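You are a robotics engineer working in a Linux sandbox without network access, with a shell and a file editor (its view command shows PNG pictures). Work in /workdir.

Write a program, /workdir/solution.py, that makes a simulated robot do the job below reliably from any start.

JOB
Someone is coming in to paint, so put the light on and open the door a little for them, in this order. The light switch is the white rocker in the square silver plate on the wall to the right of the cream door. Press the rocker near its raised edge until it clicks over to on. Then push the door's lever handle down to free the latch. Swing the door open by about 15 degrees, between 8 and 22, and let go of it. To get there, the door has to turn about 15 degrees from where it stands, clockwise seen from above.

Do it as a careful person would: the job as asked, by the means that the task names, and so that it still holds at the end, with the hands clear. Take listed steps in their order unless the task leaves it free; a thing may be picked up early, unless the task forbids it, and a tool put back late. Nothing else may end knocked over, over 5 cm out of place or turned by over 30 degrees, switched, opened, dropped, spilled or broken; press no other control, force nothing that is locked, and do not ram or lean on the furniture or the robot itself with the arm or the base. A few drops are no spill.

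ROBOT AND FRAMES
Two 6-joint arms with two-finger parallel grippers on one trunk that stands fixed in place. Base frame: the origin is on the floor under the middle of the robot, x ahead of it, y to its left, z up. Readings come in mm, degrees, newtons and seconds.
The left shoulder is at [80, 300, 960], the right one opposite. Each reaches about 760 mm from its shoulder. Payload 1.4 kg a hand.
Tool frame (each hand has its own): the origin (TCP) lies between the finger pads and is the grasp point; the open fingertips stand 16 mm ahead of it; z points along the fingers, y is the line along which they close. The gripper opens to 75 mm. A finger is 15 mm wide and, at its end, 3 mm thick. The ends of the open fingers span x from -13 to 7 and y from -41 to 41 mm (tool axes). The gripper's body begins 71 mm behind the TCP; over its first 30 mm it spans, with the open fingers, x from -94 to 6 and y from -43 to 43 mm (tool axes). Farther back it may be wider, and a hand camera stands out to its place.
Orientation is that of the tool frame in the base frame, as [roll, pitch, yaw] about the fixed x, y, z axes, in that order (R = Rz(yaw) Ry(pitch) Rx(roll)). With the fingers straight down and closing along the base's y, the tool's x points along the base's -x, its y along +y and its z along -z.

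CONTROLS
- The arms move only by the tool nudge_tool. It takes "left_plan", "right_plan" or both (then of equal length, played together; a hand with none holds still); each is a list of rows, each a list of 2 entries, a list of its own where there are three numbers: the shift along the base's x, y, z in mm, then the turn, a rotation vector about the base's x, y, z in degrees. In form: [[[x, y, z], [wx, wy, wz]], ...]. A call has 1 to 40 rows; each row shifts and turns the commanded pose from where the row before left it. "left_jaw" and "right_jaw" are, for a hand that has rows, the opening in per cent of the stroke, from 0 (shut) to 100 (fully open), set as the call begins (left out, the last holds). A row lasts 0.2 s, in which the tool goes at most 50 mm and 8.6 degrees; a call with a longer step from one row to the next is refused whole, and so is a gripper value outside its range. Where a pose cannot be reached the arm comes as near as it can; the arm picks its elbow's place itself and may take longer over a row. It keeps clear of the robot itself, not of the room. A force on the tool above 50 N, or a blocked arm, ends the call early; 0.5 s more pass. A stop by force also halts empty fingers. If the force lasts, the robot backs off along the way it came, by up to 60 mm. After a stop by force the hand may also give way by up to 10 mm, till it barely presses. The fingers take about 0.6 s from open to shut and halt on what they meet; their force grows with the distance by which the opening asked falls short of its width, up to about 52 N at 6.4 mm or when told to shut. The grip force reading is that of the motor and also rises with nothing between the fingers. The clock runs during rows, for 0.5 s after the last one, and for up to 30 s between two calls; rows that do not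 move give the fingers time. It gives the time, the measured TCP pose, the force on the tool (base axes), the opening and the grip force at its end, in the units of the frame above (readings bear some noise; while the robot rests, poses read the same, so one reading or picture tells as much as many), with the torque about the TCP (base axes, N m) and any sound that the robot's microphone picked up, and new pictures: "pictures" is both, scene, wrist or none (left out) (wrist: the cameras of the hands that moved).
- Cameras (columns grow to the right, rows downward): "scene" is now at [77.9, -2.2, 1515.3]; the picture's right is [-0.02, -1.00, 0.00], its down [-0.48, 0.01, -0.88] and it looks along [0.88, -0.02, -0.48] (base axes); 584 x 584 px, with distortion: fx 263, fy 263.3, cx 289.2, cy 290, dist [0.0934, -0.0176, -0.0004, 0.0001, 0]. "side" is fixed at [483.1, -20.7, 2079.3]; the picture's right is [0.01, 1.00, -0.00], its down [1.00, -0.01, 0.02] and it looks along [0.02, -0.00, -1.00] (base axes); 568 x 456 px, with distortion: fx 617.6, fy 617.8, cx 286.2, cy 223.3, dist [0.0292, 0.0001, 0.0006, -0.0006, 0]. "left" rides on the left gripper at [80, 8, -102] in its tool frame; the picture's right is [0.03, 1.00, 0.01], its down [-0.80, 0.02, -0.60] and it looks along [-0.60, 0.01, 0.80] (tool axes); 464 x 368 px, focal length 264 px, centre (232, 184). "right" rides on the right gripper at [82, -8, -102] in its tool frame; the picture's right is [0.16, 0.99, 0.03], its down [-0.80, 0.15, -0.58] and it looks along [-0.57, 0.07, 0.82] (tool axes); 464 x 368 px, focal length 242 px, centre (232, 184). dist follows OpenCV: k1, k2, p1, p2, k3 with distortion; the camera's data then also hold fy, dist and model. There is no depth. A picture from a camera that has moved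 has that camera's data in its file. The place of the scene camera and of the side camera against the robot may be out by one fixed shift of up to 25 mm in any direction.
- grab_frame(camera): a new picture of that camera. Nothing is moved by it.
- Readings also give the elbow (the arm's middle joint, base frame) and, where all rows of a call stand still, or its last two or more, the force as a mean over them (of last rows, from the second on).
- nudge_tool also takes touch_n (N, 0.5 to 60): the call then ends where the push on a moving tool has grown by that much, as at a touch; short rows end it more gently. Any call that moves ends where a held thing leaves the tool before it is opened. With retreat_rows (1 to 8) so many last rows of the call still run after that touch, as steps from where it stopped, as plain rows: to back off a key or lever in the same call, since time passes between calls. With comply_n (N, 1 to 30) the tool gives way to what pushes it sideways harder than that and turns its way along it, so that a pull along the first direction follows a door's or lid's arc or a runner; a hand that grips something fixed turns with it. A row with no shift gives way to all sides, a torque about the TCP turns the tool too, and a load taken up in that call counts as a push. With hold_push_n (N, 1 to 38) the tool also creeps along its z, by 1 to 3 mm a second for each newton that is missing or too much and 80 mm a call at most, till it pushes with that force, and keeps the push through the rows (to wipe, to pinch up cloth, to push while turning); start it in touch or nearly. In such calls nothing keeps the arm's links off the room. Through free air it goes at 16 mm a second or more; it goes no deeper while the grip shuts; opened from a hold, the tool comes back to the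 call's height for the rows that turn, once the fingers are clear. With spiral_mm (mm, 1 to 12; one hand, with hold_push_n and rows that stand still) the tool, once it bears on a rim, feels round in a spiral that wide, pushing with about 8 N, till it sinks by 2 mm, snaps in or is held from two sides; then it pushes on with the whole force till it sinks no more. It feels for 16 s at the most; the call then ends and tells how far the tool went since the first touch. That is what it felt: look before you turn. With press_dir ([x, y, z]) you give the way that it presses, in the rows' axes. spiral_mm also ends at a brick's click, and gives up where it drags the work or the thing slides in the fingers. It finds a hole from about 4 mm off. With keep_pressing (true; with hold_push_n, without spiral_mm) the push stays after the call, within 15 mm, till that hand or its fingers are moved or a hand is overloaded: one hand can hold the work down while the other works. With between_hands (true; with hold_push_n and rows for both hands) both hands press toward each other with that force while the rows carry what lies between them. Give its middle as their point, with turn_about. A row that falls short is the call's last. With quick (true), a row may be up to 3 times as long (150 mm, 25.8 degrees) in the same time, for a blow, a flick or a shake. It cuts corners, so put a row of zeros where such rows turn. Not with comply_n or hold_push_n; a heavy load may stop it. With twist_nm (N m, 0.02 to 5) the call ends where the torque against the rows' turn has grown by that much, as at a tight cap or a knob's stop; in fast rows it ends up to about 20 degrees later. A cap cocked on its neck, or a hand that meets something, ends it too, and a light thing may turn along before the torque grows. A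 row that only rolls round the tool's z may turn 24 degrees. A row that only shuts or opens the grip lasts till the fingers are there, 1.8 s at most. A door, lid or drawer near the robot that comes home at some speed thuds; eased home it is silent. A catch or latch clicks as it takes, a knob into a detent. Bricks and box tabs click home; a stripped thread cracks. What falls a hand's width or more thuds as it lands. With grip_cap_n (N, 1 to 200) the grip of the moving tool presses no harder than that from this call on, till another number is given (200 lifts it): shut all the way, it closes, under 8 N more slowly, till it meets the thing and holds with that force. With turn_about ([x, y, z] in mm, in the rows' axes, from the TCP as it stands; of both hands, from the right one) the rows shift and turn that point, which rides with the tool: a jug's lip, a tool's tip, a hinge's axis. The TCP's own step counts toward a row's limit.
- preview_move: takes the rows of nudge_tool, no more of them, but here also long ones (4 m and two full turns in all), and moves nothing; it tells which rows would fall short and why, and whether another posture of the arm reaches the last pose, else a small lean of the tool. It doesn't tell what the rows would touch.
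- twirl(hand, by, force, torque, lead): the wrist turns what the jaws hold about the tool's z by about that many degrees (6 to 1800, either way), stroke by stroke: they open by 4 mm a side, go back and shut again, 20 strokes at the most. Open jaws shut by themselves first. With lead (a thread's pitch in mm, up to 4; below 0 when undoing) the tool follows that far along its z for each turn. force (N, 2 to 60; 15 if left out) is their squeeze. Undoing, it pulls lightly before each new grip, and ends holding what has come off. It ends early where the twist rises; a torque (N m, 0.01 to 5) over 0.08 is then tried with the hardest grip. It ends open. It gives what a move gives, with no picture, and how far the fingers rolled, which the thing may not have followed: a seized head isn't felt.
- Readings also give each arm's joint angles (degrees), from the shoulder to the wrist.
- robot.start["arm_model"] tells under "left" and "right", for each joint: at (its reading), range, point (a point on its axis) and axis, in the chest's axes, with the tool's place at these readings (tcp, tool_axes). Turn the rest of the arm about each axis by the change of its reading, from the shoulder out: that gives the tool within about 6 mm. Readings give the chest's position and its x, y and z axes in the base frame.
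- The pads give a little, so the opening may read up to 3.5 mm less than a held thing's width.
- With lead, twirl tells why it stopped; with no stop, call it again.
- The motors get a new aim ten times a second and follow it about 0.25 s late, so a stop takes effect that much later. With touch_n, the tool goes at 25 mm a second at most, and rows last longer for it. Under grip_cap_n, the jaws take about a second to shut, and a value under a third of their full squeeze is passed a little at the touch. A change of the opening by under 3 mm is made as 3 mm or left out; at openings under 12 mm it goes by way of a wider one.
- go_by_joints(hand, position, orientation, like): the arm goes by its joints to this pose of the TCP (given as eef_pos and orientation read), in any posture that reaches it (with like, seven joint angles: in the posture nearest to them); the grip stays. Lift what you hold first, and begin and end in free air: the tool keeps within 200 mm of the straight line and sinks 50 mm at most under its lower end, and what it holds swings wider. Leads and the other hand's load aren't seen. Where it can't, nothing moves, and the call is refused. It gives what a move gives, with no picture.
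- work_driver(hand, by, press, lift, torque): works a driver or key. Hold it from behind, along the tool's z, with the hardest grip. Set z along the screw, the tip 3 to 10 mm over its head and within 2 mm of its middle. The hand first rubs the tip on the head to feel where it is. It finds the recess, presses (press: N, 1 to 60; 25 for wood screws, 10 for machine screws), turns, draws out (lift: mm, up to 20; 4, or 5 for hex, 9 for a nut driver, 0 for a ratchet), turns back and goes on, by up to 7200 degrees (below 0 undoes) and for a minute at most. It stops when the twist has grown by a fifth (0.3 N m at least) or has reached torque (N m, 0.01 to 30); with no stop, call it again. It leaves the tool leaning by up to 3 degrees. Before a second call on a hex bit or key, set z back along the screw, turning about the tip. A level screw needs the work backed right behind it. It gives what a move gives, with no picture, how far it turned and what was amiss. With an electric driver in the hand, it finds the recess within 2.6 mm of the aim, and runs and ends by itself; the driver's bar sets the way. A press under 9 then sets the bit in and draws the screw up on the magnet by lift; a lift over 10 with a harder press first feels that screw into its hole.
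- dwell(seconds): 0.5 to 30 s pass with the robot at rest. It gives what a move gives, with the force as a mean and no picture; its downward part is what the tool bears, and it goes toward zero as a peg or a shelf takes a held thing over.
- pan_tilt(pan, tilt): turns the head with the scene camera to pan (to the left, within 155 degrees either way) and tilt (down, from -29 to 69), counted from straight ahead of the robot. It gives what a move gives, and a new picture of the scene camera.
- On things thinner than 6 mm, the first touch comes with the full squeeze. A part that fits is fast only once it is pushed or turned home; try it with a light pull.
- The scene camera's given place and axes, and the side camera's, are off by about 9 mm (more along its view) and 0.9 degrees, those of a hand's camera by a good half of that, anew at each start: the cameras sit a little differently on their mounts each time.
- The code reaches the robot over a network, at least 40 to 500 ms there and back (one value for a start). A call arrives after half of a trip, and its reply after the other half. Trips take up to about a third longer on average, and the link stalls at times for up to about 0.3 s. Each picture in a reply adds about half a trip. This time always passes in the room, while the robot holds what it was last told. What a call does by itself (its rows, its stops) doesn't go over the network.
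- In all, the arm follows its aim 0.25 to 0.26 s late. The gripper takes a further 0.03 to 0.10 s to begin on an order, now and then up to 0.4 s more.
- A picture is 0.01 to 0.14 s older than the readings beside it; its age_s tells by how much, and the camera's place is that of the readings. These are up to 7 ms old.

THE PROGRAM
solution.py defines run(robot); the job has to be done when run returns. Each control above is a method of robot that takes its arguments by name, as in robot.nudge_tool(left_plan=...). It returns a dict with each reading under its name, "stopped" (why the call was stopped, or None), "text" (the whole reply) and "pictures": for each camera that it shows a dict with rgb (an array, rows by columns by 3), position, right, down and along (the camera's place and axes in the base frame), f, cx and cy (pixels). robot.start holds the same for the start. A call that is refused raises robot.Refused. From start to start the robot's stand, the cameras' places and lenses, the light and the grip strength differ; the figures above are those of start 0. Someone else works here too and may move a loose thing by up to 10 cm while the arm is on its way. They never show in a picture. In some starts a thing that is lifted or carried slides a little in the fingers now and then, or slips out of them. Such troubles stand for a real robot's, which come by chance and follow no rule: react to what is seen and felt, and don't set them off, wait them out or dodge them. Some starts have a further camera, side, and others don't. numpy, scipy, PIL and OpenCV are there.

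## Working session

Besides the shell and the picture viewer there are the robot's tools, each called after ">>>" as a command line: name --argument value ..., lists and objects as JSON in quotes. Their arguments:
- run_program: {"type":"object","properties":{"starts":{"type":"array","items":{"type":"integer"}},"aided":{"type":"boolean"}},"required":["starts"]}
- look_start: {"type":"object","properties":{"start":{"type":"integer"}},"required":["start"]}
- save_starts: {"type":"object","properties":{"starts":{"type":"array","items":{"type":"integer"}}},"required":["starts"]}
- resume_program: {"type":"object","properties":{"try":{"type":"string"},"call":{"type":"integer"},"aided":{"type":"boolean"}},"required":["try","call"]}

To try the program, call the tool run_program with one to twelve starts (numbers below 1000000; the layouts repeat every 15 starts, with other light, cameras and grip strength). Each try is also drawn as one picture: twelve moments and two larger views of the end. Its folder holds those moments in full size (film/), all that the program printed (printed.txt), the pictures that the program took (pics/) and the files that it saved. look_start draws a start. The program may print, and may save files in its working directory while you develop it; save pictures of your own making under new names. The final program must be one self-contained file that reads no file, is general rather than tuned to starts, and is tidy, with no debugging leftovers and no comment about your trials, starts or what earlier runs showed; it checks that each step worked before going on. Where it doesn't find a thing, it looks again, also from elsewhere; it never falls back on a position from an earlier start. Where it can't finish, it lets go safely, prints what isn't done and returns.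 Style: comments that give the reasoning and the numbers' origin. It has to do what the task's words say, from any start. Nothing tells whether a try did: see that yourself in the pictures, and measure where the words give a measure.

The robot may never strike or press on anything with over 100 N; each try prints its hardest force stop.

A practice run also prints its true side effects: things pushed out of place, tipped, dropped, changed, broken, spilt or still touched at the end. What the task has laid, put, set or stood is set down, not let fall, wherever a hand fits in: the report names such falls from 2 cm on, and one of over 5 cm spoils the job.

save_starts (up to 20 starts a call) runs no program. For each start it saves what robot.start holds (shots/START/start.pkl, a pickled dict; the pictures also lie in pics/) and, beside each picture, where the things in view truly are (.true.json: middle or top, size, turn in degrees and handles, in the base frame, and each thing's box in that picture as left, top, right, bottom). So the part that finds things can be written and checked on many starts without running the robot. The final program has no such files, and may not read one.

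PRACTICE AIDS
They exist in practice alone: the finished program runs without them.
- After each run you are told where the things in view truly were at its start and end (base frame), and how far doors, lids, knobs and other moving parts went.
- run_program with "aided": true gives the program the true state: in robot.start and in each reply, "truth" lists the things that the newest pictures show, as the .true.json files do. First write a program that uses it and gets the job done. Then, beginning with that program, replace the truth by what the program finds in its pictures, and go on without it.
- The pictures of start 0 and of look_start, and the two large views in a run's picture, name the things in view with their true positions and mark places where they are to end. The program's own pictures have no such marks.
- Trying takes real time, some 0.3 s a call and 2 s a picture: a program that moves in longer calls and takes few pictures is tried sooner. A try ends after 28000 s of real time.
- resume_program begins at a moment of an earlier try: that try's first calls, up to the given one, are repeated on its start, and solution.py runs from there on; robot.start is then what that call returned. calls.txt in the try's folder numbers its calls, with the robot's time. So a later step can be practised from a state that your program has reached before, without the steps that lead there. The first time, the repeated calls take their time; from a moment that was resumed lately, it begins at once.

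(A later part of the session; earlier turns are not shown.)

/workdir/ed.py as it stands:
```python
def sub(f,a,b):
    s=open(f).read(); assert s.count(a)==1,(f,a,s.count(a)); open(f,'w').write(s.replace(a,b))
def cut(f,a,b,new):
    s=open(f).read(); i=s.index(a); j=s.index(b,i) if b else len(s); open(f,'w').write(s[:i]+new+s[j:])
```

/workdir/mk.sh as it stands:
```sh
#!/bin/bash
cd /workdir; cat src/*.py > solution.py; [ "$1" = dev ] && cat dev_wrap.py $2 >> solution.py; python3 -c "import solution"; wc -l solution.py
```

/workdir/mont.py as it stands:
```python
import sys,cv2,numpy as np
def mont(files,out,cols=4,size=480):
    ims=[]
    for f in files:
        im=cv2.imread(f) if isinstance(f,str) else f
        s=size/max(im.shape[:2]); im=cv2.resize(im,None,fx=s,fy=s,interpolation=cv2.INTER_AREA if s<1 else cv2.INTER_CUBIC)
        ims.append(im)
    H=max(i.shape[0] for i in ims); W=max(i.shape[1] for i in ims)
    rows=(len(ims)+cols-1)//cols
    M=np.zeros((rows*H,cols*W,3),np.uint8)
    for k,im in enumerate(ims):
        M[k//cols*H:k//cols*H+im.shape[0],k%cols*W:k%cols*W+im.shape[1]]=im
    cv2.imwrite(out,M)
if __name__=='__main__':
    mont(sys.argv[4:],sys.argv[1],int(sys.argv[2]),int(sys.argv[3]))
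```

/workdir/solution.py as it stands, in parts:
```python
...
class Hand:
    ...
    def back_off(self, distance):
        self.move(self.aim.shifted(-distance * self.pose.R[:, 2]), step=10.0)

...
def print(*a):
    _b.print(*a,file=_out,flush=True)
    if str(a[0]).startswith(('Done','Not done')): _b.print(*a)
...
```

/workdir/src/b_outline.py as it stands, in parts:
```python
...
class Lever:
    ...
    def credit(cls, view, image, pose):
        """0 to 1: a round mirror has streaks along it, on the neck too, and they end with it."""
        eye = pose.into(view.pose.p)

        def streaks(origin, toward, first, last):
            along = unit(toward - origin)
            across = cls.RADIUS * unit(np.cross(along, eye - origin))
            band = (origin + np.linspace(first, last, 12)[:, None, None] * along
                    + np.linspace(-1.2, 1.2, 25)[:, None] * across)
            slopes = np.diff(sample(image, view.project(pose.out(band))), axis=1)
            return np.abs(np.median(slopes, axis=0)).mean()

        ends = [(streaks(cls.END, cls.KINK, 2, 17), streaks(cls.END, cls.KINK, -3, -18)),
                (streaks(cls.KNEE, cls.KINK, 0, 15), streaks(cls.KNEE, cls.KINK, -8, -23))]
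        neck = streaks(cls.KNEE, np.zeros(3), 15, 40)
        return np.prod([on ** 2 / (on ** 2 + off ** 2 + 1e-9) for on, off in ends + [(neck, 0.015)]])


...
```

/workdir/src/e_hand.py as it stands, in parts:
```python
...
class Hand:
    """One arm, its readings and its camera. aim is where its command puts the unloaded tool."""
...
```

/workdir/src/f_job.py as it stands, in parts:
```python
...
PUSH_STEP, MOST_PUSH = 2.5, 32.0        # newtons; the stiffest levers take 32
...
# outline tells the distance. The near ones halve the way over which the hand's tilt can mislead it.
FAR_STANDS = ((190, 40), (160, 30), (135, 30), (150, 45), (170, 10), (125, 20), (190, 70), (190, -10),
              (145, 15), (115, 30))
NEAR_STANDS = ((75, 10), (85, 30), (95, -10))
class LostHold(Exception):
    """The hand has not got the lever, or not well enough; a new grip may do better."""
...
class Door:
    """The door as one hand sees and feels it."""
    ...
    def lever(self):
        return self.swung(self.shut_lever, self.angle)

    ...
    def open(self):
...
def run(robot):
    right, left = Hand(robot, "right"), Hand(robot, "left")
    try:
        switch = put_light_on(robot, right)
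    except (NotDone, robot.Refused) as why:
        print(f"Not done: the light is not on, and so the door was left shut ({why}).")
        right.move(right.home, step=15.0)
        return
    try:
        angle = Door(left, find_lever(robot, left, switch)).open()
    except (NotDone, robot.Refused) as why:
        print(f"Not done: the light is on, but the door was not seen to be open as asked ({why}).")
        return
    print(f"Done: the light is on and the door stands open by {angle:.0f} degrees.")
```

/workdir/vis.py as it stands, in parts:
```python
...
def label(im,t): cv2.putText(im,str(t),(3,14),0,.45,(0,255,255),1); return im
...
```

>>> run_program --starts '[8,11,12,2,5,6]' --aided true

```text
start 8: the program ran to its end; ended at 195 s after 82 calls; force stops 0; side effects: none; picture: runs/010_start8/film.png
truly, at the start (base frame, mm): light switch rocker middle [675.0, -223.0, 1203.0], turned to -7.0 degrees (shut -7.0, open 7.0); door lever middle [680.0, 240.0, 1031.0], turned to -0.0 degrees (shut 0.0, open 40.0); door middle [659.0, 527.0, 1009.0], turned to 0.0 degrees (shut 0.0, open 100.0)
truly, at the end (base frame, mm): light switch rocker middle [675.0, -223.0, 1203.0], turned to 7.0 degrees (shut -7.0, open 7.0); door lever middle [505.0, 243.0, 1031.0], turned to -0.0 degrees (shut 0.0, open 40.0); door middle [558.0, 527.0, 1009.0], turned to 14.8 degrees (shut 0.0, open 100.0)
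truly, parts that move: light switch rocker turns from -7 (shut) to 7 (open) degrees: -7 at the start, -7 to 7 on the way, 7 at the end; door lever turns from 0 (shut) to 40 (open) degrees: -0 at the start, -0 to 40 on the way, -0 at the end; door turns from 0 (shut) to 100 (open) degrees: 0 at the start, 0 to 14.8 on the way, 14.8 at the end
Done: the light is on and the door stands open by 15 degrees.

start 11: the program ran to its end; ended at 164 s after 77 calls; force stops 0; side effects: none; picture: runs/010_start11/film.png
truly, at the start (base frame, mm): light switch rocker middle [689.0, -244.0, 1203.0], turned to -7.0 degrees (shut -7.0, open 7.0); door lever middle [748.0, 215.0, 1030.0], turned to -0.0 degrees (shut 0.0, open 40.0); door middle [761.0, 503.0, 1009.0], turned to 0.0 degrees (shut 0.0, open 100.0)
truly, at the end (base frame, mm): light switch rocker middle [689.0, -244.0, 1202.0], turned to 7.0 degrees (shut -7.0, open 7.0); door lever middle [572.0, 240.0, 1030.0], turned to -0.0 degrees (shut 0.0, open 40.0); door middle [659.0, 515.0, 1009.0], turned to 15.0 degrees (shut 0.0, open 100.0)
truly, parts that move: light switch rocker turns from -7 (shut) to 7 (open) degrees: -7 at the start, -7 to 7 on the way, 7 at the end; door lever turns from 0 (shut) to 40 (open) degrees: -0 at the start, -0 to 40 on the way, -0 at the end; door turns from 0 (shut) to 100 (open) degrees: 0 at the start, 0 to 15 on the way, 15 at the end
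Done: the light is on and the door stands open by 15 degrees.

start 12: the program ran to its end; ended at 197 s after 86 calls; force stops 0; side effects: none; picture: runs/010_start12/film.png
truly, at the start (base frame, mm): light switch rocker middle [656.0, -288.0, 1203.0], turned to -7.0 degrees (shut -7.0, open 7.0); door lever middle [718.0, 171.0, 1030.0], turned to -0.0 degrees (shut 0.0, open 40.0); door middle [734.0, 459.0, 1009.0], turned to 0.0 degrees (shut 0.0, open 100.0)
truly, at the end (base frame, mm): light switch rocker middle [656.0, -288.0, 1203.0], turned to 7.0 degrees (shut -7.0, open 7.0); door lever middle [550.0, 195.0, 1030.0], turned to -0.0 degrees (shut 0.0, open 40.0); door middle [636.0, 470.0, 1009.0], turned to 14.4 degrees (shut 0.0, open 100.0)
truly, parts that move: light switch rocker turns from -7 (shut) to 7 (open) degrees: -7 at the start, -7 to 7 on the way, 7 at the end; door lever turns from 0 (shut) to 40 (open) degrees: -0 at the start, -0 to 40 on the way, -0 at the end; door turns from 0 (shut) to 100 (open) degrees: 0 at the start, 0 to 14.4 on the way, 14.4 at the end
Done: the light is on and the door stands open by 14 degrees.

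start 2: the program ran to its end; ended at 173 s after 77 calls; force stops 0; side effects: none; picture: runs/010_start2/film.png
truly, at the start (base frame, mm): light switch rocker middle [697.0, -223.0, 1193.0], turned to -7.0 degrees (shut -7.0, open 7.0); door lever middle [728.0, 239.0, 1020.0], turned to -0.0 degrees (shut 0.0, open 40.0); door middle [723.0, 527.0, 999.0], turned to 0.0 degrees (shut 0.0, open 100.0)
truly, at the end (base frame, mm): light switch rocker middle [697.0, -223.0, 1193.0], turned to 7.0 degrees (shut -7.0, open 7.0); door lever middle [553.0, 252.0, 1020.0], turned to -0.0 degrees (shut 0.0, open 40.0); door middle [622.0, 533.0, 999.0], turned to 14.8 degrees (shut 0.0, open 100.0)
truly, parts that move: light switch rocker turns from -7 (shut) to 7 (open) degrees: -7 at the start, -7 to 7 on the way, 7 at the end; door lever turns from 0 (shut) to 40 (open) degrees: -0 at the start, -0 to 40 on the way, -0 at the end; door turns from 0 (shut) to 100 (open) degrees: 0 at the start, 0 to 14.8 on the way, 14.8 at the end
Done: the light is on and the door stands open by 15 degrees.

start 5: the program ran to its end; ended at 153 s after 76 calls; force stops 0; side effects: none; picture: runs/010_start5/film.png
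truly, at the start (base frame, mm): light switch rocker middle [739.0, -168.0, 1185.0], turned to -7.0 degrees (shut -7.0, open 7.0); door lever middle [736.0, 295.0, 1013.0], turned to -0.0 degrees (shut 0.0, open 40.0); door middle [710.0, 582.0, 991.0], turned to 0.0 degrees (shut 0.0, open 100.0)
truly, at the end (base frame, mm): light switch rocker middle [739.0, -168.0, 1185.0], turned to 7.0 degrees (shut -7.0, open 7.0); door lever middle [569.0, 294.0, 1013.0], turned to -0.0 degrees (shut 0.0, open 40.0); door middle [613.0, 579.0, 991.0], turned to 14.1 degrees (shut 0.0, open 100.0)
truly, parts that move: light switch rocker turns from -7 (shut) to 7 (open) degrees: -7 at the start, -7 to 7 on the way, 7 at the end; door lever turns from 0 (shut) to 40 (open) degrees: -0 at the start, -0 to 40 on the way, -0 at the end; door turns from 0 (shut) to 100 (open) degrees: 0 at the start, 0 to 14.3 on the way, 14.1 at the end
Done: the light is on and the door stands open by 14 degrees.

start 6: the program ran to its end; ended at 164 s after 76 calls; force stops 0; side effects: none; picture: runs/010_start6/film.png
truly, at the start (base frame, mm): light switch rocker middle [651.0, -284.0, 1200.0], turned to -7.0 degrees (shut -7.0, open 7.0); door lever middle [680.0, 178.0, 1028.0], turned to -0.0 degrees (shut 0.0, open 40.0); door middle [675.0, 466.0, 1006.0], turned to 0.0 degrees (shut 0.0, open 100.0)
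truly, at the end (base frame, mm): light switch rocker middle [651.0, -284.0, 1200.0], turned to 7.0 degrees (shut -7.0, open 7.0); door lever middle [498.0, 192.0, 1028.0], turned to -0.0 degrees (shut 0.0, open 40.0); door middle [569.0, 472.0, 1006.0], turned to 15.4 degrees (shut 0.0, open 100.0)
truly, parts that move: light switch rocker turns from -7 (shut) to 7 (open) degrees: -7 at the start, -7 to 7 on the way, 7 at the end; door lever turns from 0 (shut) to 40 (open) degrees: -0 at the start, -0 to 40 on the way, -0 at the end; door turns from 0 (shut) to 100 (open) degrees: 0 at the start, 0 to 15.4 on the way, 15.4 at the end
Done: the light is on and the door stands open by 15 degrees.
```

```bash
cd /workdir; for s in 8 11 12 2 5 6; do echo == $s; awk '/find_lever/{p=1} p' runs/010_start$s/detail.txt | grep -E "SPOT|creep|take_lever/set_jaw|let_go|reach" | sed 's/open\///' | cut -c1-170; done; python3 - <<'E'
import sys; sys.path.insert(0,'/workdir')
from vis import *
ims=[]
for s in (8,11,12,2,5,6):
    for t,k,r in pickle.load(open(f'runs/010_start{s}/log.pkl','rb')):
        if 'grab_frame' in t:
            im=np.zeros((464,464,3),np.uint8); im[:368]=np.array(r['pictures']['left']['rgb'])[...,::-1]; ims.append(label(im,s))
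mont(ims,'pics/a.png',3,464)
E
```

```text
== 8
   SPOT door lever 0.45 0.59 [ 606.   280.1 1029. ] moved [-39.4   6.8  21.9] rot [-6.7 -0.9 -3.7] tilt 0.0
   SPOT door lever 0.47 0.31 [ 587.7  270.6 1047.1] moved [-49.1   1.   29.6] rot [-0.1 -1.5  1.4] tilt 0.0
   SPOT door lever 0.46 0.66 [ 610.1  290.2 1036.2] moved [-20.2  -1.9  44.1] rot [-5.5 -2.7  4.7] tilt 0.0
   SPOT door lever 0.42 0.66 [ 628.   280.6 1014.6] moved [ 4.6  3.  10.6] rot [-8.8 -3.2  1.8] tilt 0.0
   SPOT door lever 0.47 0.68 [ 617.9  283.2 1022.4] moved [-3.5  7.6 20.6] rot [-6.2 -2.9  4.3] tilt 0.0
   SPOT door lever 0.49 0.66 [ 615.6  284.4 1024. ] moved [-0.2  9.  19.8] rot [-6.3 -3.5  4.4] tilt 0.0
   SPOT door lever 0.5 0.67 [ 612.4  292.1 1034.1] moved [ 2.  13.7 22. ] rot [-4.1 -3.2  4.6] tilt 0.0
   SPOT door lever 0.48 0.72 [ 608.8  288.  1030.1] moved [-3.3  4.7 11.7] rot [-4.  -3.3  5.1] tilt 0.0
40 take_lever/set_jaw 102.0 [ 565.   298.7 1076.6] F [-4.4  0.5 -2. ] w 46.9 [7.0, -0.0, 0.0]  
41 take_lever/creep 104.5 [ 578.8  282.7 1056. ] F [-0.4  0.7  2. ] w 46.9 [7.0, -0.0, 0.0]  
42 take_lever/creep 106.7 [ 589.4  281.9 1034.7] F [-5.1  1.  -0.8] w 46.9 [7.0, -0.0, 0.0]  
43 take_lever/creep 108.7 [ 604.7  281.9 1032.2] F [-6.5  0.1 -1.6] w 46.9 [7.0, -0.0, 0.0]  
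44 take_lever/creep 110.6 [ 617.7  283.2 1021.9] F [-6.   0.1 -0.8] w 46.9 [7.0, -0.0, 0.0]  
45 take_lever/set_jaw 112.8 [ 618.7  281.7 1022.4] F [-4.9 -0.5 -0.1] w 12.6 [7.0, -0.0, 0.1]  
75 let_go 179.0 [ 459.8  299.6 1020.3] F [-0.5 -3.7 -0.8] w 12.2 [7.0, -0.0, 14.8]  
76 let_go/set_jaw 181.1 [ 459.8  300.8 1020.4] F [-0.7 -1.1 -0.6] w 46.2 [7.0, -0.0, 14.8]  
77 let_go/back_off 184.1 [ 395.7  319.7 1062.9] F [ 0.7 -1.5 -1.7] w 46.2 [7.0, -0.0, 14.8]  
   SPOT door lever 0.57 0.75 [ 458.7  311.1 1019. ] moved [5.7 6.8 2.9] rot [-4.  -1.1  2.9] tilt 0.0
   SPOT door lever 0.55 0.79 [ 453.2  312.5 1027.3] moved [ 2.4  3.  13.6] rot [-3.1 -0.9  4. ] tilt 0.0
== 11
   SPOT door lever 0.49 0.66 [ 674.4  266.4 1038.5] moved [-16.4  14.9  13.3] rot [-4.1 -1.9 -1.5] tilt 0.0
   SPOT door lever 0.5 0.27 [ 658.1  258.1 1045.5] moved [-29.4   7.7  16.6] rot [-1.9 -2.2  0.3] tilt 0.0
   SPOT door lever 0.49 0.74 [ 695.8  266.3 1038.4] moved [ 4.7 -6.1 19.4] rot [-0.  -4.2 -1.3] tilt 0.0
   SPOT door lever 0.49 0.68 [ 677.8  275.6 1053.4] moved [-18.2  10.5  18.1] rot [ 0.9 -4.6  0.7] tilt 0.0
   SPOT door lever 0.48 0.72 [ 686.2  268.  1042.2] moved [-10.6   3.3  12.9] rot [-2.6 -3.6 -1.2] tilt 0.0
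   SPOT door lever 0.52 0.77 [ 684.4  265.6 1040.4] moved [-6.2 -0.1  4.4] rot [ 0.6 -4.7 -0.4] tilt 0.0
35 take_lever/set_jaw 79.3 [ 642.   281.6 1092.1] F [0.9 0.5 2.1] w 47.0 [7.0, -0.0, 0.0]  
36 take_lever/creep 81.5 [ 650.8  267.  1072.9] F [-0.6  0.8  2. ] w 47.0 [7.0, -0.0, 0.0]  
37 take_lever/creep 83.4 [ 660.9  265.9 1051.8] F [-7.2  1.4 -1.9] w 47.0 [7.0, -0.0, 0.0]  
38 take_lever/creep 85.1 [ 676.   264.7 1047.8] F [-9.3  1.2 -2.6] w 47.0 [7.0, -0.0, 0.0]  
39 take_lever/creep 86.9 [ 689.4  264.  1037.9] F [-8.8  0.7 -2.1] w 47.0 [7.0, -0.0, 0.0]  
40 take_lever/set_jaw 88.8 [ 687.6  264.6 1035.7] F [-6.8  0.9 -0.2] w 13.2 [7.0, -0.0, 0.0]  
70 let_go 150.2 [ 530.8  301.5 1031.2] F [ 1.3 -3.3  0. ] w 12.5 [7.0, 0.2, 15.0]  
71 let_go/set_jaw 152.1 [ 530.5  302.6 1031.2] F [ 2.9 -1.   0.9] w 46.6 [7.0, -0.0, 15.0]  
72 let_go/back_off 154.8 [ 470.6  321.9 1081.5] F [ 2.6 -0.2  2. ] w 46.6 [7.0, -0.0, 15.0]  
   SPOT door lever 0.6 0.9 [ 533.6  317.7 1035.6] moved [ 3.  13.3 -5.9] rot [ 1.4 -5.2 -1.1] tilt 0.0
   SPOT door lever 0.55 0.76 [ 533.8  309.8 1032.8] moved [-1.6 -9.2 -6. ] rot [ 1.7 -4.4 -1.4] tilt 0.0
== 12
   SPOT door lever 0.59 0.38 [ 631.7  210.9 1046.3] moved [ -8.5   2.3 -14.4] rot [-0.3 -1.6  1. ] tilt 0.0
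   SPOT door lever 0.54 0.17 [ 631.4  213.3 1043.8] moved [ -8.6   4.7 -15.9] rot [-0.8 -1.9  1.1] tilt 0.0
   SPOT door lever 0.48 0.73 [ 646.8  229.3 1009.7] moved [  4.   15.2 -31.3] rot [ 1.   1.6 -0.4] tilt 0.0
   SPOT door lever 0.54 0.69 [663.6 222.4 995.7] moved [ 17.9 -12.5 -22.5] rot [-0.4  2.4 -3. ] tilt 0.0
   SPOT door lever 0.48 0.71 [ 657.4  227.4 1006.7] moved [ 6.6 -6.  -7.1] rot [ 0.4  2.2 -1.4] tilt 0.0
   SPOT door lever 0.49 0.68 [ 659.3  225.5 1000.6] moved [ 2.1 -5.8 -9.5] rot [-1.2  2.8 -2. ] tilt 0.0
   SPOT door lever 0.48 0.64 [ 658.9  225.  1004.5] moved [-0.9 -4.4 -3.2] rot [ 0.9  2.1 -2.2] tilt 0.0
   SPOT door lever 0.51 0.52 [ 664.1  222.8 1007.7] moved [ 1.6 -4.6 -0.5] rot [ 0.8  2.3 -2.5] tilt 0.0
44 take_lever/set_jaw 105.2 [ 604.2  244.4 1052.9] F [-4.8  1.7 -1.7] w 47.1 [7.0, -0.0, 0.0]  
45 take_lever/creep 107.7 [ 621.7  227.3 1035.6] F [-5.8  2.4 -1. ] w 47.1 [7.0, -0.0, 0.0]  
46 take_lever/creep 110.0 [ 637.1  225.  1026. ] F [-7.   1.5 -1.4] w 47.1 [7.0, -0.0, 0.0]  
47 take_lever/creep 111.9 [ 650.3  223.7 1018.4] F [-6.9  1.4 -1.1] w 47.1 [7.0, -0.0, 0.0]  
48 take_lever/creep 113.8 [ 662.8  223.5 1009.1] F [-7.6  1.2 -1.4] w 47.1 [7.0, -0.0, 0.0]  
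49 take_lever/set_jaw 116.0 [ 666.1  223.3 1014. ] F [-2.2 -0.4  0.5] w 14.1 [7.0, -0.0, 0.0]  
79 let_go 181.8 [ 511.3  258.1 1012.8] F [-1.2 -0.4 -1.1] w 14.1 [7.0, -0.0, 14.4]  
80 let_go/set_jaw 183.9 [ 511.   261.5 1012.5] F [-2.2 -0.3 -1.9] w 46.7 [7.0, -0.0, 14.4]  
81 let_go/back_off 186.9 [ 451.1  284.1 1059.5] F [ 2.  -1.2  0.9] w 46.7 [7.0, -0.0, 14.4]  
   SPOT door lever 0.58 0.89 [ 506.   252.9 1003.9] moved [ -6.6 -12.2  -4.1] rot [-0.8  1.  -1.6] tilt 0.0
   SPOT door lever 0.56 0.87 [ 507.8  248.1 1001.6] moved [ 1.  -6.  -4.4] rot [ 0.3  1.9 -0.9] tilt 0.0
== 2
   SPOT door lever 0.51 0.33 [ 653.1  306.9 1031. ] moved [-23.6  33.7  24.8] rot [-0.5 -3.3  0.3] tilt 0.0
   SPOT door lever 0.57 0.44 [ 656.9  308.  1028.2] moved [-22.6  33.3  20.6] rot [-0.5 -1.8 -1.4] tilt 0.0
   SPOT door lever 0.54 0.69 [ 667.9  295.3 1018.9] moved [ -6.9 -22.4  15.1] rot [-3.3 -2.5  0.7] tilt 0.0
   SPOT door lever 0.48 0.61 [ 651.9  298.4 1032.1] moved [-14.2   9.4  21.5] rot [-1.1 -2.7  3.7] tilt 0.0
   SPOT door lever 0.46 0.62 [ 662.4  289.6 1019.9] moved [-2.4  3.1 13.3] rot [-5.5 -2.   1.6] tilt 0.0
   SPOT door lever 0.45 0.65 [ 658.8  294.6 1023.4] moved [-0.7  9.1 11.9] rot [-2.3 -3.   3. ] tilt 0.0
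   SPOT door lever 0.51 0.75 [ 660.8  287.2 1020. ] moved [ 2.6 -2.9  5.6] rot [-1.7 -2.9  2.5] tilt 0.0
36 take_lever/set_jaw 86.0 [ 610.8  306.1 1077. ] F [-0.5  0.3  1.1] w 47.1 [7.0, -0.0, 0.0]  
37 take_lever/creep 88.5 [ 624.   286.1 1048.2] F [-5.5  1.4 -1.5] w 47.1 [7.0, -0.0, 0.0]  
38 take_lever/creep 90.5 [ 638.3  285.4 1035.4] F [-7.1  1.3 -1.6] w 47.1 [7.0, -0.0, 0.0]  
39 take_lever/creep 92.3 [ 650.4  285.2 1026.6] F [-5.8  0.5 -0.9] w 47.1 [7.0, -0.0, 0.0]  
40 take_lever/creep 94.2 [ 663.6  287.9 1019.2] F [-7.6  0.6 -1.5] w 47.1 [7.0, -0.0, 0.0]  
41 take_lever/set_jaw 96.3 [ 662.4  287.5 1017.6] F [-4.8 -0.6  0.6] w 13.7 [7.0, -0.0, 0.0]  
70 let_go 158.7 [ 503.9  317.7 1016.2] F [ 1.7 -1.4  0.9] w 13.4 [7.0, -0.0, 14.8]  
71 let_go/set_jaw 160.7 [ 504.   317.3 1016.1] F [ 2.1 -1.4 -0.6] w 46.4 [7.0, -0.0, 14.8]  
72 let_go/back_off 163.6 [ 441.9  332.  1067.8] F [ 3.1 -1.7  1.4] w 46.4 [7.0, -0.0, 14.8]  
   SPOT door lever 0.56 0.86 [ 507.8  324.9 1009.4] moved [ 8.4 10.  -5.5] rot [-2.1 -1.5  1.6] tilt 0.0
   SPOT door lever 0.56 0.72 [ 507.6  320.4 1010.2] moved [ 4.9 -6.2  1.5] rot [-1.8 -1.1  1.4] tilt 0.0
== 5
   SPOT door lever 0.51 0.65 [664.6 386.1 999.5] moved [ 19.8  62.6 -46.2] rot [-2.1 -0.9 -4.1] tilt 0.0
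   SPOT door lever 0.47 0.62 [ 664.9  380.3 1003.5] moved [ 22.   57.7 -44.7] rot [-0.4 -1.2 -3. ] tilt 0.0
   SPOT door lever 0.54 0.72 [ 658.7  343.1 1000.7] moved [ 28.7 -25.1 -23.3] rot [-1.   0.3  1.6] tilt 0.0
   SPOT door lever 0.51 0.79 [666.1 340.7 993.7] moved [ 20.7  -7.9 -14.7] rot [-2.8  0.3  0.4] tilt 0.0
   SPOT door lever 0.51 0.8 [667.2 340.6 995.2] moved [ 8.5 -3.3 -1.1] rot [-2.9  0.3 -0.1] tilt 0.0
   SPOT door lever 0.51 0.67 [668.  339.8 996.2] moved [ 5.1 -2.2  1.5] rot [-2.8  0.5  0.3] tilt 0.0
36 take_lever/set_jaw 75.4 [ 615.3  353.1 1051.2] F [-2.5  0.3 -0.4] w 47.0 [7.0, -0.0, 0.0]  
37 take_lever/creep 77.8 [ 632.7  336.5 1023. ] F [-6.9  1.1 -1.1] w 47.0 [7.0, -0.0, 0.0]  
38 take_lever/creep 79.6 [ 646.   336.4 1012.3] F [-6.4  0.3 -0.9] w 47.0 [7.0, -0.0, 0.0]  
39 take_lever/creep 81.3 [ 659.6  337.9 1002.6] F [-7.4 -0.4 -1.2] w 47.0 [7.0, -0.0, 0.0]  
40 take_lever/creep 82.9 [673.7 340.1 994.4] F [-7.7 -0.3 -0.9] w 47.0 [7.0, -0.0, 0.0]  
41 take_lever/set_jaw 84.9 [675.9 339.4 996.9] F [-3.5 -1.2  0.6] w 13.5 [7.0, -0.0, 0.0]  
69 let_go 140.5 [523.3 350.2 995.4] F [-2.6  1.6 -0.2] w 13.5 [7.0, -0.0, 14.1]  
70 let_go/set_jaw 142.3 [523.3 350.1 995.7] F [-3.1  0.6 -0.8] w 46.4 [7.0, -0.0, 14.1]  
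71 let_go/back_off 144.9 [ 460.3  359.8 1041.2] F [ 3.  -0.3  1.7] w 46.4 [7.0, -0.0, 14.1]  
   SPOT door lever 0.59 0.91 [514.4 353.2 991.1] moved [-0.2 -1.1  0.9] rot [-3.4  0.4 -0.5] tilt 0.0
   SPOT door lever 0.55 0.79 [514.3 352.6 989.4] moved [ 1.  -1.2  4.3] rot [-4.2  0.5 -0.1] tilt 0.0
== 6
   SPOT door lever 0.58 0.38 [ 611.4  220.6 1018.5] moved [ -0.5   8.3 -32.6] rot [-0.8 -0.4  0.9] tilt 0.0
   SPOT door lever 0.49 0.1 [ 610.5  218.4 1023. ] moved [  1.8   7.7 -28.3] rot [ 0.  -1.8  2.9] tilt 0.0
   SPOT door lever 0.54 0.69 [620.3 239.6 991.4] moved [  6.2  21.1 -38.4] rot [ 3.6  2.3 -0.3] tilt 0.0
   SPOT door lever 0.51 0.59 [616.9 238.3 997.9] moved [  6.4  -3.9 -12. ] rot [4.4 2.9 1.2] tilt 0.0
   SPOT door lever 0.49 0.52 [ 603.3  242.  1012.9] moved [-9.1  6.3  6.3] rot [4.  2.3 2.7] tilt 0.0
   SPOT door lever 0.51 0.7 [616.7 235.7 997.5] moved [  6.8   0.8 -15.6] rot [3.2 3.3 1.2] tilt 0.0
   SPOT door lever 0.5 0.48 [ 622.3  228.2 1001.7] moved [ 6.2 -7.  -4.6] rot [3.8 2.9 0.4] tilt 0.0
41 take_lever/set_jaw 89.5 [ 565.3  251.2 1058.1] F [0.7 0.5 2. ] w 47.0 [7.0, -0.0, 0.0]  
42 take_lever/creep 91.8 [ 580.7  230.8 1033.7] F [-5.1  2.6 -1.5] w 47.0 [7.0, -0.0, 0.0]  
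43 take_lever/creep 93.8 [ 592.9  227.7 1023.1] F [-5.6  1.7 -1.4] w 47.0 [7.0, -0.0, 0.0]  
44 take_lever/creep 95.5 [ 605.8  228.4 1014.3] F [-5.6  1.1 -0.7] w 47.0 [7.0, -0.0, 0.0]  
45 take_lever/creep 97.3 [ 619.3  228.6 1005.1] F [-6.8  0.6 -0.7] w 47.0 [7.0, -0.0, 0.0]  
46 take_lever/set_jaw 99.5 [ 623.1  228.  1010.6] F [-4.9  0.9  0.1] w 14.3 [7.0, -0.0, 0.0]  
69 let_go 150.6 [ 458.9  258.5 1008.6] F [ 3.8 -1.9 -0.3] w 14.0 [7.0, -0.0, 15.4]  
70 let_go/set_jaw 152.6 [ 458.7  258.5 1011.4] F [ 1.9 -0.8 -1.7] w 46.2 [7.0, -0.0, 15.4]  
71 let_go/back_off 155.3 [ 395.7  276.4 1058.3] F [ 0.5 -0.7 -2.1] w 46.2 [7.0, -0.0, 15.4]  
   SPOT door lever 0.57 0.78 [458.2 257.6 985.4] moved [ -3.9  -6.1 -20.9] rot [ 1.2  2.7 -1. ] tilt 0.0
   SPOT door lever 0.56 0.89 [460.8 253.8 988.8] moved [ 3.4 -7.  -4.3] rot [ 1.7  3.  -1. ] tilt 0.0
```

View /workdir/pics/a.png

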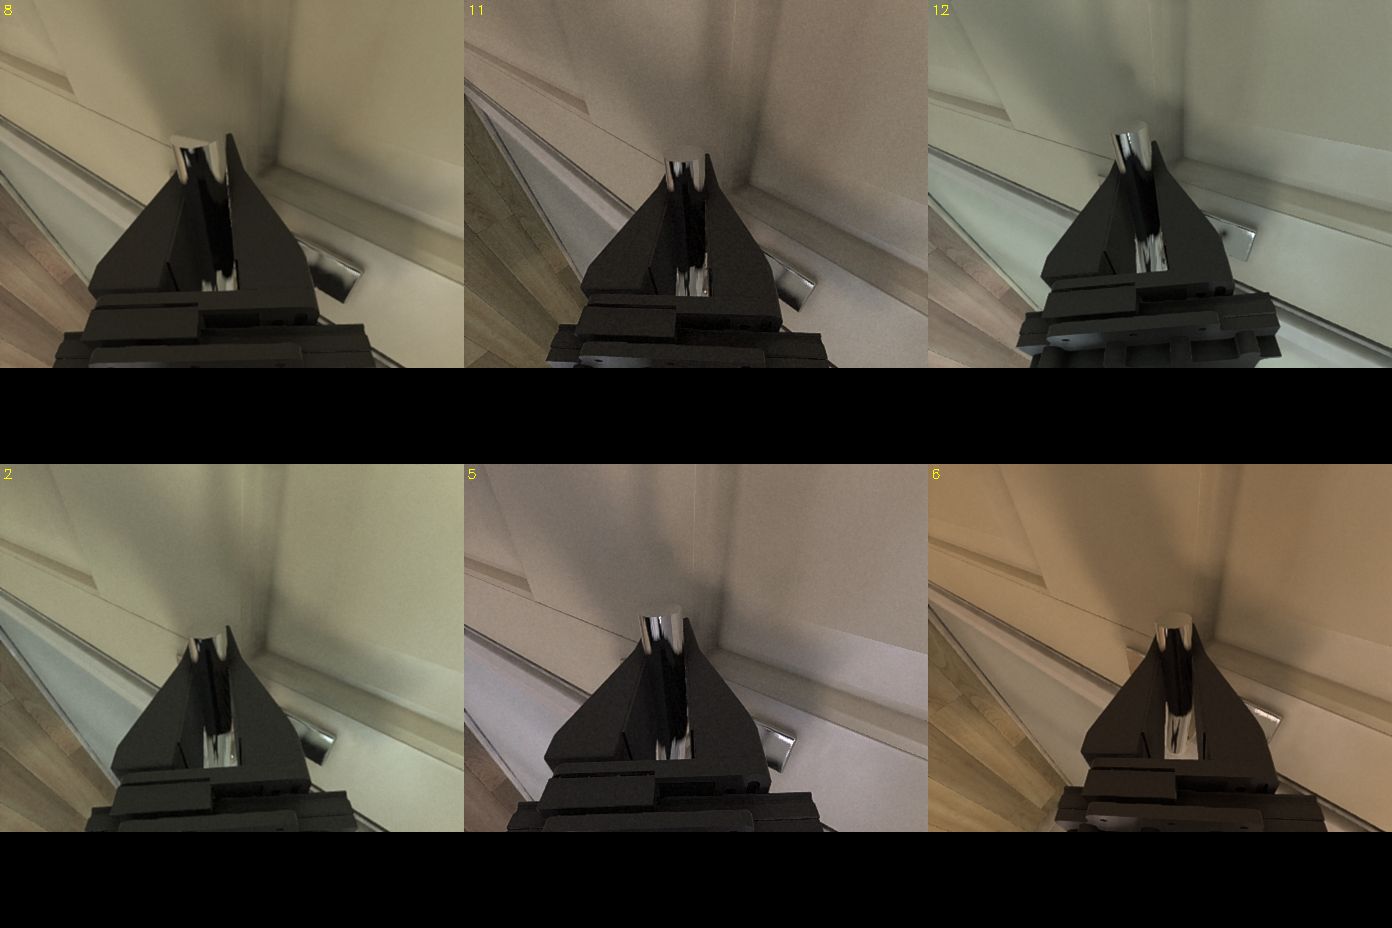

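```bash
cd /workdir && python3 - <<'E'
from ed import *
f='src/a_geom.py'
s=open(f).read()
open(f,'w').write('''"""Put the light on, then open the door by about 15 degrees and let go of it.

The head camera finds the switch and the lever roughly, and each hand's own camera then places them
against its fingers. The right hand presses the rocker's raised edge till it clicks. The left hand
grips the lever, presses it down, draws the door out of its frame, eases the lever up and leads the
door along its arc. Lengths are in mm and angles in degrees, in the base frame unless said.
"""

'''+s)
f='src/f_job.py'
sub(f,'''        print(f"Not done: the light is on, but the door was not seen to be open as asked ({why}).")
''','''        print(f"Not done: the light is on, but the door was not seen to be open as asked ({why}).")
        left.back_off(40)
''')
sub(f,'''FAR_STANDS = ((190, 40), (160, 30), (135, 30), (150, 45), (170, 10), (125, 20), (190, 70), (190, -10),
              (145, 15), (115, 30))''','''FAR_STANDS = ((190, 40), (160, 30), (135, 30), (150, 45), (170, 10),
              (125, 20), (190, 70), (190, -10), (145, 15), (115, 30))''')
E
./mk.sh; awk 'length>100{print FILENAME":"FNR": "$0}' src/*.py; python3 -m pyflakes solution.py 2>&1 | head; grep -n -i "start\b\|trial\|\btry\b\|run " solution.py; sed -n '/^class Door/,$p' solution.py
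```

```text
859 solution.py
src/b_outline.py:132:         return np.prod([on ** 2 / (on ** 2 + off ** 2 + 1e-9) for on, off in ends + [(neck, 0.015)]])
src/b_outline.py:219:     """The thing's best sighting, or None. Near-misses in size are tried again nearer and farther."""
src/f_job.py:263:         while self.down < 37 and not stalled and push < MOST_PUSH:      # a lever goes some 40 degrees
python3.13: No module named pyflakes
122:# sit on. They are therefore found by shape alone: a search over the picture laid flat on trial
349:    Skirting, door rails and floorboards run along the wall, and lie far enough below eye level to
381:        self.robot, self.name, self.reply = robot, name, robot.start
384:        self.measure_camera(View(robot.start["pictures"][name]))
498:        model = self.robot.start["arm_model"][self.name]
594:    Short steps leave the arm little spring with which to run on when the rocker snaps over.
807:        """Along the door's arc, slowly enough that it does not run on, then make up for the lag."""
827:            try:
847:    try:
853:    try:
class Door:
    """The door as one hand sees and feels it."""

    def __init__(self, hand, lever):
        self.hand = hand
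        self.shut_lever = lever     # the lever's pose with the door shut
        self.grip = None            # the hand's pose on that lever, while it holds it
        self.places = []            # where the bar was seen since it was last touched
        self.angle = 0.0
        self.down = 0.0             # degrees by which the lever is pressed
        self.pulled = False

    def swung(self, pose, by):
        return pose.swung(self.shut_lever.out(HINGE), -UP * by)

    def swing_between(self, a, b):
        a, b = (complex(*(point - self.shut_lever.out(HINGE))[:2]) for point in (a, b))
        return np.angle(a / b, deg=True)

    @property
    def lever(self):
        return self.swung(self.shut_lever, self.angle)

    def place(self, bar):
        """Take the place to grip to be at bar. Once the door has been pulled, that is its angle."""
        if self.pulled:
            self.angle = self.swing_between(self.shut_lever.out(Lever.GRIP), bar)
        self.shut_lever = self.shut_lever.shifted(bar - self.lever.out(Lever.GRIP))

    def sight(self, gap, rise):
        """Look at the lever. Returns how many looks agree on its distance, 0 if it is not seen.

        Every look gives its direction well, but an outline that is a little too small seems
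        centimetres too far away. So its distance is the median of all looks.
        """
        grip = gripping_pose(self.lever)
        view = self.hand.look(stand_off(grip, gap, rise))
        seen = spot_close(view, Lever, self.lever)
        if not (seen and seen.credit > 0.4 and view.shows(seen.pose.out([Lever.KNEE, Lever.END]))):
            return 0
        bar, ahead = seen.pose.out(Lever.GRIP), grip.R[:, 2]
        if np.linalg.norm(bar - grip.p) > 0.8 * gap:
            return 0
        self.places.append(bar)
        depths = np.array(self.places) @ ahead
        self.place(sighted_on(view.pose.p, bar, np.median(depths) * ahead, ahead))
        return max(1, np.sum(np.abs(depths - np.median(depths)) < 10))

    def survey(self):
        """Look from stand after stand till three places agree, the expected one counting as one."""
        self.places = [self.lever.out(Lever.GRIP)]
        if not any(self.sight(*stand) >= 3 for stand in FAR_STANDS):
            raise NotDone("the hand's camera cannot tell where the lever is")

    def feel(self):
        """The hand's travel tells the door's angle, and its roll the lever's."""
        if not 0.7 * Lever.RADIUS < self.hand.reading("grip_width") < 4 * Lever.RADIUS:
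            raise LostHold("the lever is not between the fingers")
        pose = self.hand.pose
        self.angle = self.swing_between(self.grip.p, pose.p)
        self.down = -self.swung(self.grip, self.angle).way_to(pose)[3:] @ self.lever.R[:, 0]

    def take_lever(self):
        if not any(self.sight(*stand) for stand in NEAR_STANDS):
            raise LostHold("the lever is not seen from close by")
        self.hand.set_jaw(NARROW)
        for depth in (-50, -32, -16, 0):
            if self.hand.creep(gripping_pose(self.lever), depth) > MOST_LAG:
                raise LostHold("the fingers met something on their way round the lever")
        self.hand.set_jaw(0)
        self.grip = self.swung(self.hand.pose, -self.angle)
        self.feel()

    def lead(self, *aims, step):
        if not self.hand.move(*aims, step=step, rest=2):
            raise LostHold(self.hand.hindrance)
        self.feel()

    def bear(self, push, twist, angle):
        """Push along the lever's arc and lead it by twist degrees; draw the door to that angle.

        Going from where the hand is lets the lever itself guide it round the spindle. The round
        bar does not guide its pitch, so that is kept as it was at the grip.
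        """
        lever = self.swung(self.shut_lever, angle)
        spindle = -lever.R[:, 0]
        pressed = turn(spindle * self.down)
        pose = Pose(self.swung(self.hand.pose, angle - self.angle).p,
                    pressed @ self.swung(self.grip, angle).R)
        self.lead(self.hand.pushing(pose.swung(lever.p, spindle * twist), pressed @ -UP * push),
                  step=8.0)

    def press_lever(self):
        """Push harder step by step till the lever is down. Returns the push that it takes."""
        push, angle, stalled = 0.0, self.angle, False
        while self.down < 37 and not stalled and push < MOST_PUSH:      # a lever goes some 40 degrees
            push, before = push + PUSH_STEP, self.down
            self.bear(push, TWIST, angle)
            stalled = self.down > 28 and self.down - before < 1.5
        if self.down < 20:
            raise LostHold("the lever does not go down")
        return push

    def unlatch(self):
        """Lever down, door just out of its frame, lever gently up again."""
        push = self.press_lever()
        self.pulled, angle = True, self.angle
        while self.angle < AJAR:
            lag = angle - self.angle        # a degree is 11 mm at the lever, or a pull of some 15 N
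            if lag > 1.5:
                raise LostHold("the door does not come with the lever down")
            if lag > 0.7:
                push = min(push + PUSH_STEP, MOST_PUSH)
            angle += 0.6
            self.bear(push, TWIST / 2, angle)
        while push > PUSH_STEP and self.down > 2 * TWIST:
            push -= PUSH_STEP
            self.bear(push, -TWIST, AJAR + 1)
        self.lead(self.swung(self.grip, AJAR + 1), step=1.5)

    def swing(self):
        """Along the door's arc, slowly enough that it does not run on, then make up for the lag."""
        aim = DOOR_GOAL
        self.lead(*(self.swung(self.grip, a) for a in np.linspace(self.angle, aim, 5)), step=7.0)
        for _ in range(2):
            if abs(DOOR_GOAL - self.angle) > 1:
                aim += np.sign(DOOR_GOAL - self.angle)
                self.lead(self.swung(self.grip, aim), step=4.0)

    def let_go(self):
        """The lever is brought back to rest first, so that neither it nor the hand springs."""
        if self.grip is not None:
            self.hand.move(self.swung(self.grip, self.angle), step=5.0)
        self.grip = None
        self.hand.set_jaw(NARROW)
        self.hand.back_off(80)

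    def open(self):
        trouble = "it does not stay where it is put"
        self.survey()
        for _ in range(4):
            try:
                self.take_lever()
                if self.angle < AJAR:
                    self.unlatch()
                self.swing()
            except LostHold as why:
                trouble = why
            finally:
                self.let_go()
            self.hand.set_jaw(100)
            self.survey()
            if abs(self.angle - DOOR_GOAL) < DOOR_LEEWAY:
                return self.angle
        raise NotDone(f"it stands at {self.angle:.0f} degrees; {trouble}")


# ---------------------------------------------------------------- the job

def run(robot):
    right, left = Hand(robot, "right"), Hand(robot, "left")
    try:
        switch = put_light_on(robot, right)
    except (NotDone, robot.Refused) as why:
        print(f"Not done: the light is not on, and so the door was left shut ({why}).")
        right.move(right.home, step=15.0)
        return
    try:
        angle = Door(left, find_lever(robot, left, switch)).open()
    except (NotDone, robot.Refused) as why:
        print(f"Not done: the light is on, but the door was not seen to be open as asked ({why}).")
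        left.back_off(40)
        return
    print(f"Done: the light is on and the door stands open by {angle:.0f} degrees.")
```

```bash
cd /workdir && python3 - <<'E'
from ed import *
f='src/b_outline.py'
sub(f,'''        ends = [(streaks(cls.END, cls.KINK, 2, 17), streaks(cls.END, cls.KINK, -3, -18)),
                (streaks(cls.KNEE, cls.KINK, 0, 15), streaks(cls.KNEE, cls.KINK, -8, -23))]
        neck = streaks(cls.KNEE, np.zeros(3), 15, 40)
        return np.prod([on ** 2 / (on ** 2 + off ** 2 + 1e-9) for on, off in ends + [(neck, 0.015)]])
''','''        # Each end against a bar's width beyond it; the neck against the slopes that grain makes.
        pairs = [(streaks(cls.END, cls.KINK, 2, 17), streaks(cls.END, cls.KINK, -3, -18)),
                 (streaks(cls.KNEE, cls.KINK, 0, 15), streaks(cls.KNEE, cls.KINK, -8, -23)),
                 (streaks(cls.KNEE, np.zeros(3), 15, 40), 0.015)]
        return np.prod([on ** 2 / (on ** 2 + off ** 2 + 1e-9) for on, off in pairs])
''')
sub(f,'''"""The thing's best sighting, or None. Near-misses in size are tried again nearer and farther."""''','''"""The thing's best sighting, or None. The best fit is repeated from nearer and farther."""''')
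sub(f,'''# sit on. They are therefore found by shape alone: a search over the picture laid flat on trial
# walls, then a fit of their outline to the picture's edges. Their size gives their distance.''','''# sit on. They are therefore found by shape alone: a search over the picture laid flat on walls at
# several distances, then a fit of their outline to its edges. Their size gives their distance.''')
f='src/f_job.py'
sub(f,'''        """Push harder step by step till the lever is down. Returns the push that it takes."""
''','''        """Push harder step by step till the lever is down. Returns the push that it takes.

        A lever goes some 40 degrees and draws its latch in within the last third of them.
        """
''')
sub(f,"push < MOST_PUSH:      # a lever goes some 40 degrees","push < MOST_PUSH:")
sub(f,'''        if np.linalg.norm(bar - grip.p) > 0.8 * gap:
''','''        if np.linalg.norm(bar - grip.p) > 0.8 * gap:        # farther off, it is something else
''')
sub(f,'''        """Look at the lever. Returns how many looks agree on its distance, 0 if it is not seen.
''','''        """Returns how many looks agree on the lever's distance to 10 mm, 0 if it is not seen.
''')
E
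cat > inject.py <<'E'

_n={'take':0,'swing':0}
_tk=Door.take_lever; _gp=gripping_pose; _cr=Hand.creep
def _creep(s,goal,depth):
    if s.name=='left' and _n['take']==1: depth=min(depth,-34) if _mode==0 else (depth if depth<0 else 45)
    return _cr(s,goal,depth)
Hand.creep=_creep
def _take(s):
    global _mode
    _mode=int(s.shut_lever.p[1]>215); _n['take']+=1; print('TAKE',_n,_mode); _tk(s)
Door.take_lever=_take
_sw=Door.swing
def _swing(s):
    _n['swing']+=1
    if _n['swing']==1: raise LostHold('injected')
    _sw(s)
Door.swing=_swing
E
./mk.sh dev inject.py; awk 'length>100{print FILENAME":"FNR": "$0}' src/*.py
```

```text
924 solution.py
```

>>> run_program --starts '[9,12]' --aided true

```text
start 9: the program ran to its end; ended at 264 s after 115 calls; force stops 0; side effects: none; picture: runs/011_start9/film.png
truly, at the start (base frame, mm): light switch rocker middle [691.0, -214.0, 1188.0], turned to -7.0 degrees (shut -7.0, open 7.0); door lever middle [684.0, 249.0, 1016.0], turned to -0.0 degrees (shut 0.0, open 40.0); door middle [656.0, 536.0, 994.0], turned to 0.0 degrees (shut 0.0, open 100.0)
truly, at the end (base frame, mm): light switch rocker middle [691.0, -214.0, 1188.0], turned to 7.0 degrees (shut -7.0, open 7.0); door lever middle [517.0, 247.0, 1016.0], turned to -0.0 degrees (shut 0.0, open 40.0); door middle [559.0, 533.0, 994.0], turned to 14.1 degrees (shut 0.0, open 100.0)
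truly, parts that move: light switch rocker turns from -7 (shut) to 7 (open) degrees: -7 at the start, -7 to 7 on the way, 7 at the end; door lever turns from 0 (shut) to 40 (open) degrees: -0 at the start, -0 to 40 on the way, -0 at the end; door turns from 0 (shut) to 100 (open) degrees: 0 at the start, 0 to 14.4 on the way, 14.1 at the end
Done: the light is on and the door stands open by 14 degrees.

start 12: the program ran to its end; ended at 305 s after 135 calls; force stops 0; side effects: none; picture: runs/011_start12/film.png
truly, at the start (base frame, mm): light switch rocker middle [656.0, -288.0, 1203.0], turned to -7.0 degrees (shut -7.0, open 7.0); door lever middle [718.0, 171.0, 1030.0], turned to -0.0 degrees (shut 0.0, open 40.0); door middle [734.0, 459.0, 1009.0], turned to 0.0 degrees (shut 0.0, open 100.0)
truly, at the end (base frame, mm): light switch rocker middle [656.0, -288.0, 1203.0], turned to 7.0 degrees (shut -7.0, open 7.0); door lever middle [546.0, 196.0, 1030.0], turned to -0.0 degrees (shut 0.0, open 40.0); door middle [634.0, 471.0, 1009.0], turned to 14.7 degrees (shut 0.0, open 100.0)
truly, parts that move: light switch rocker turns from -7 (shut) to 7 (open) degrees: -7 at the start, -7 to 7 on the way, 7 at the end; door lever turns from 0 (shut) to 40 (open) degrees: -0 at the start, -0 to 40 on the way, -0 at the end; door turns from 0 (shut) to 100 (open) degrees: 0 at the start, 0 to 14.7 on the way, 14.7 at the end
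Done: the light is on and the door stands open by 14 degrees.
```

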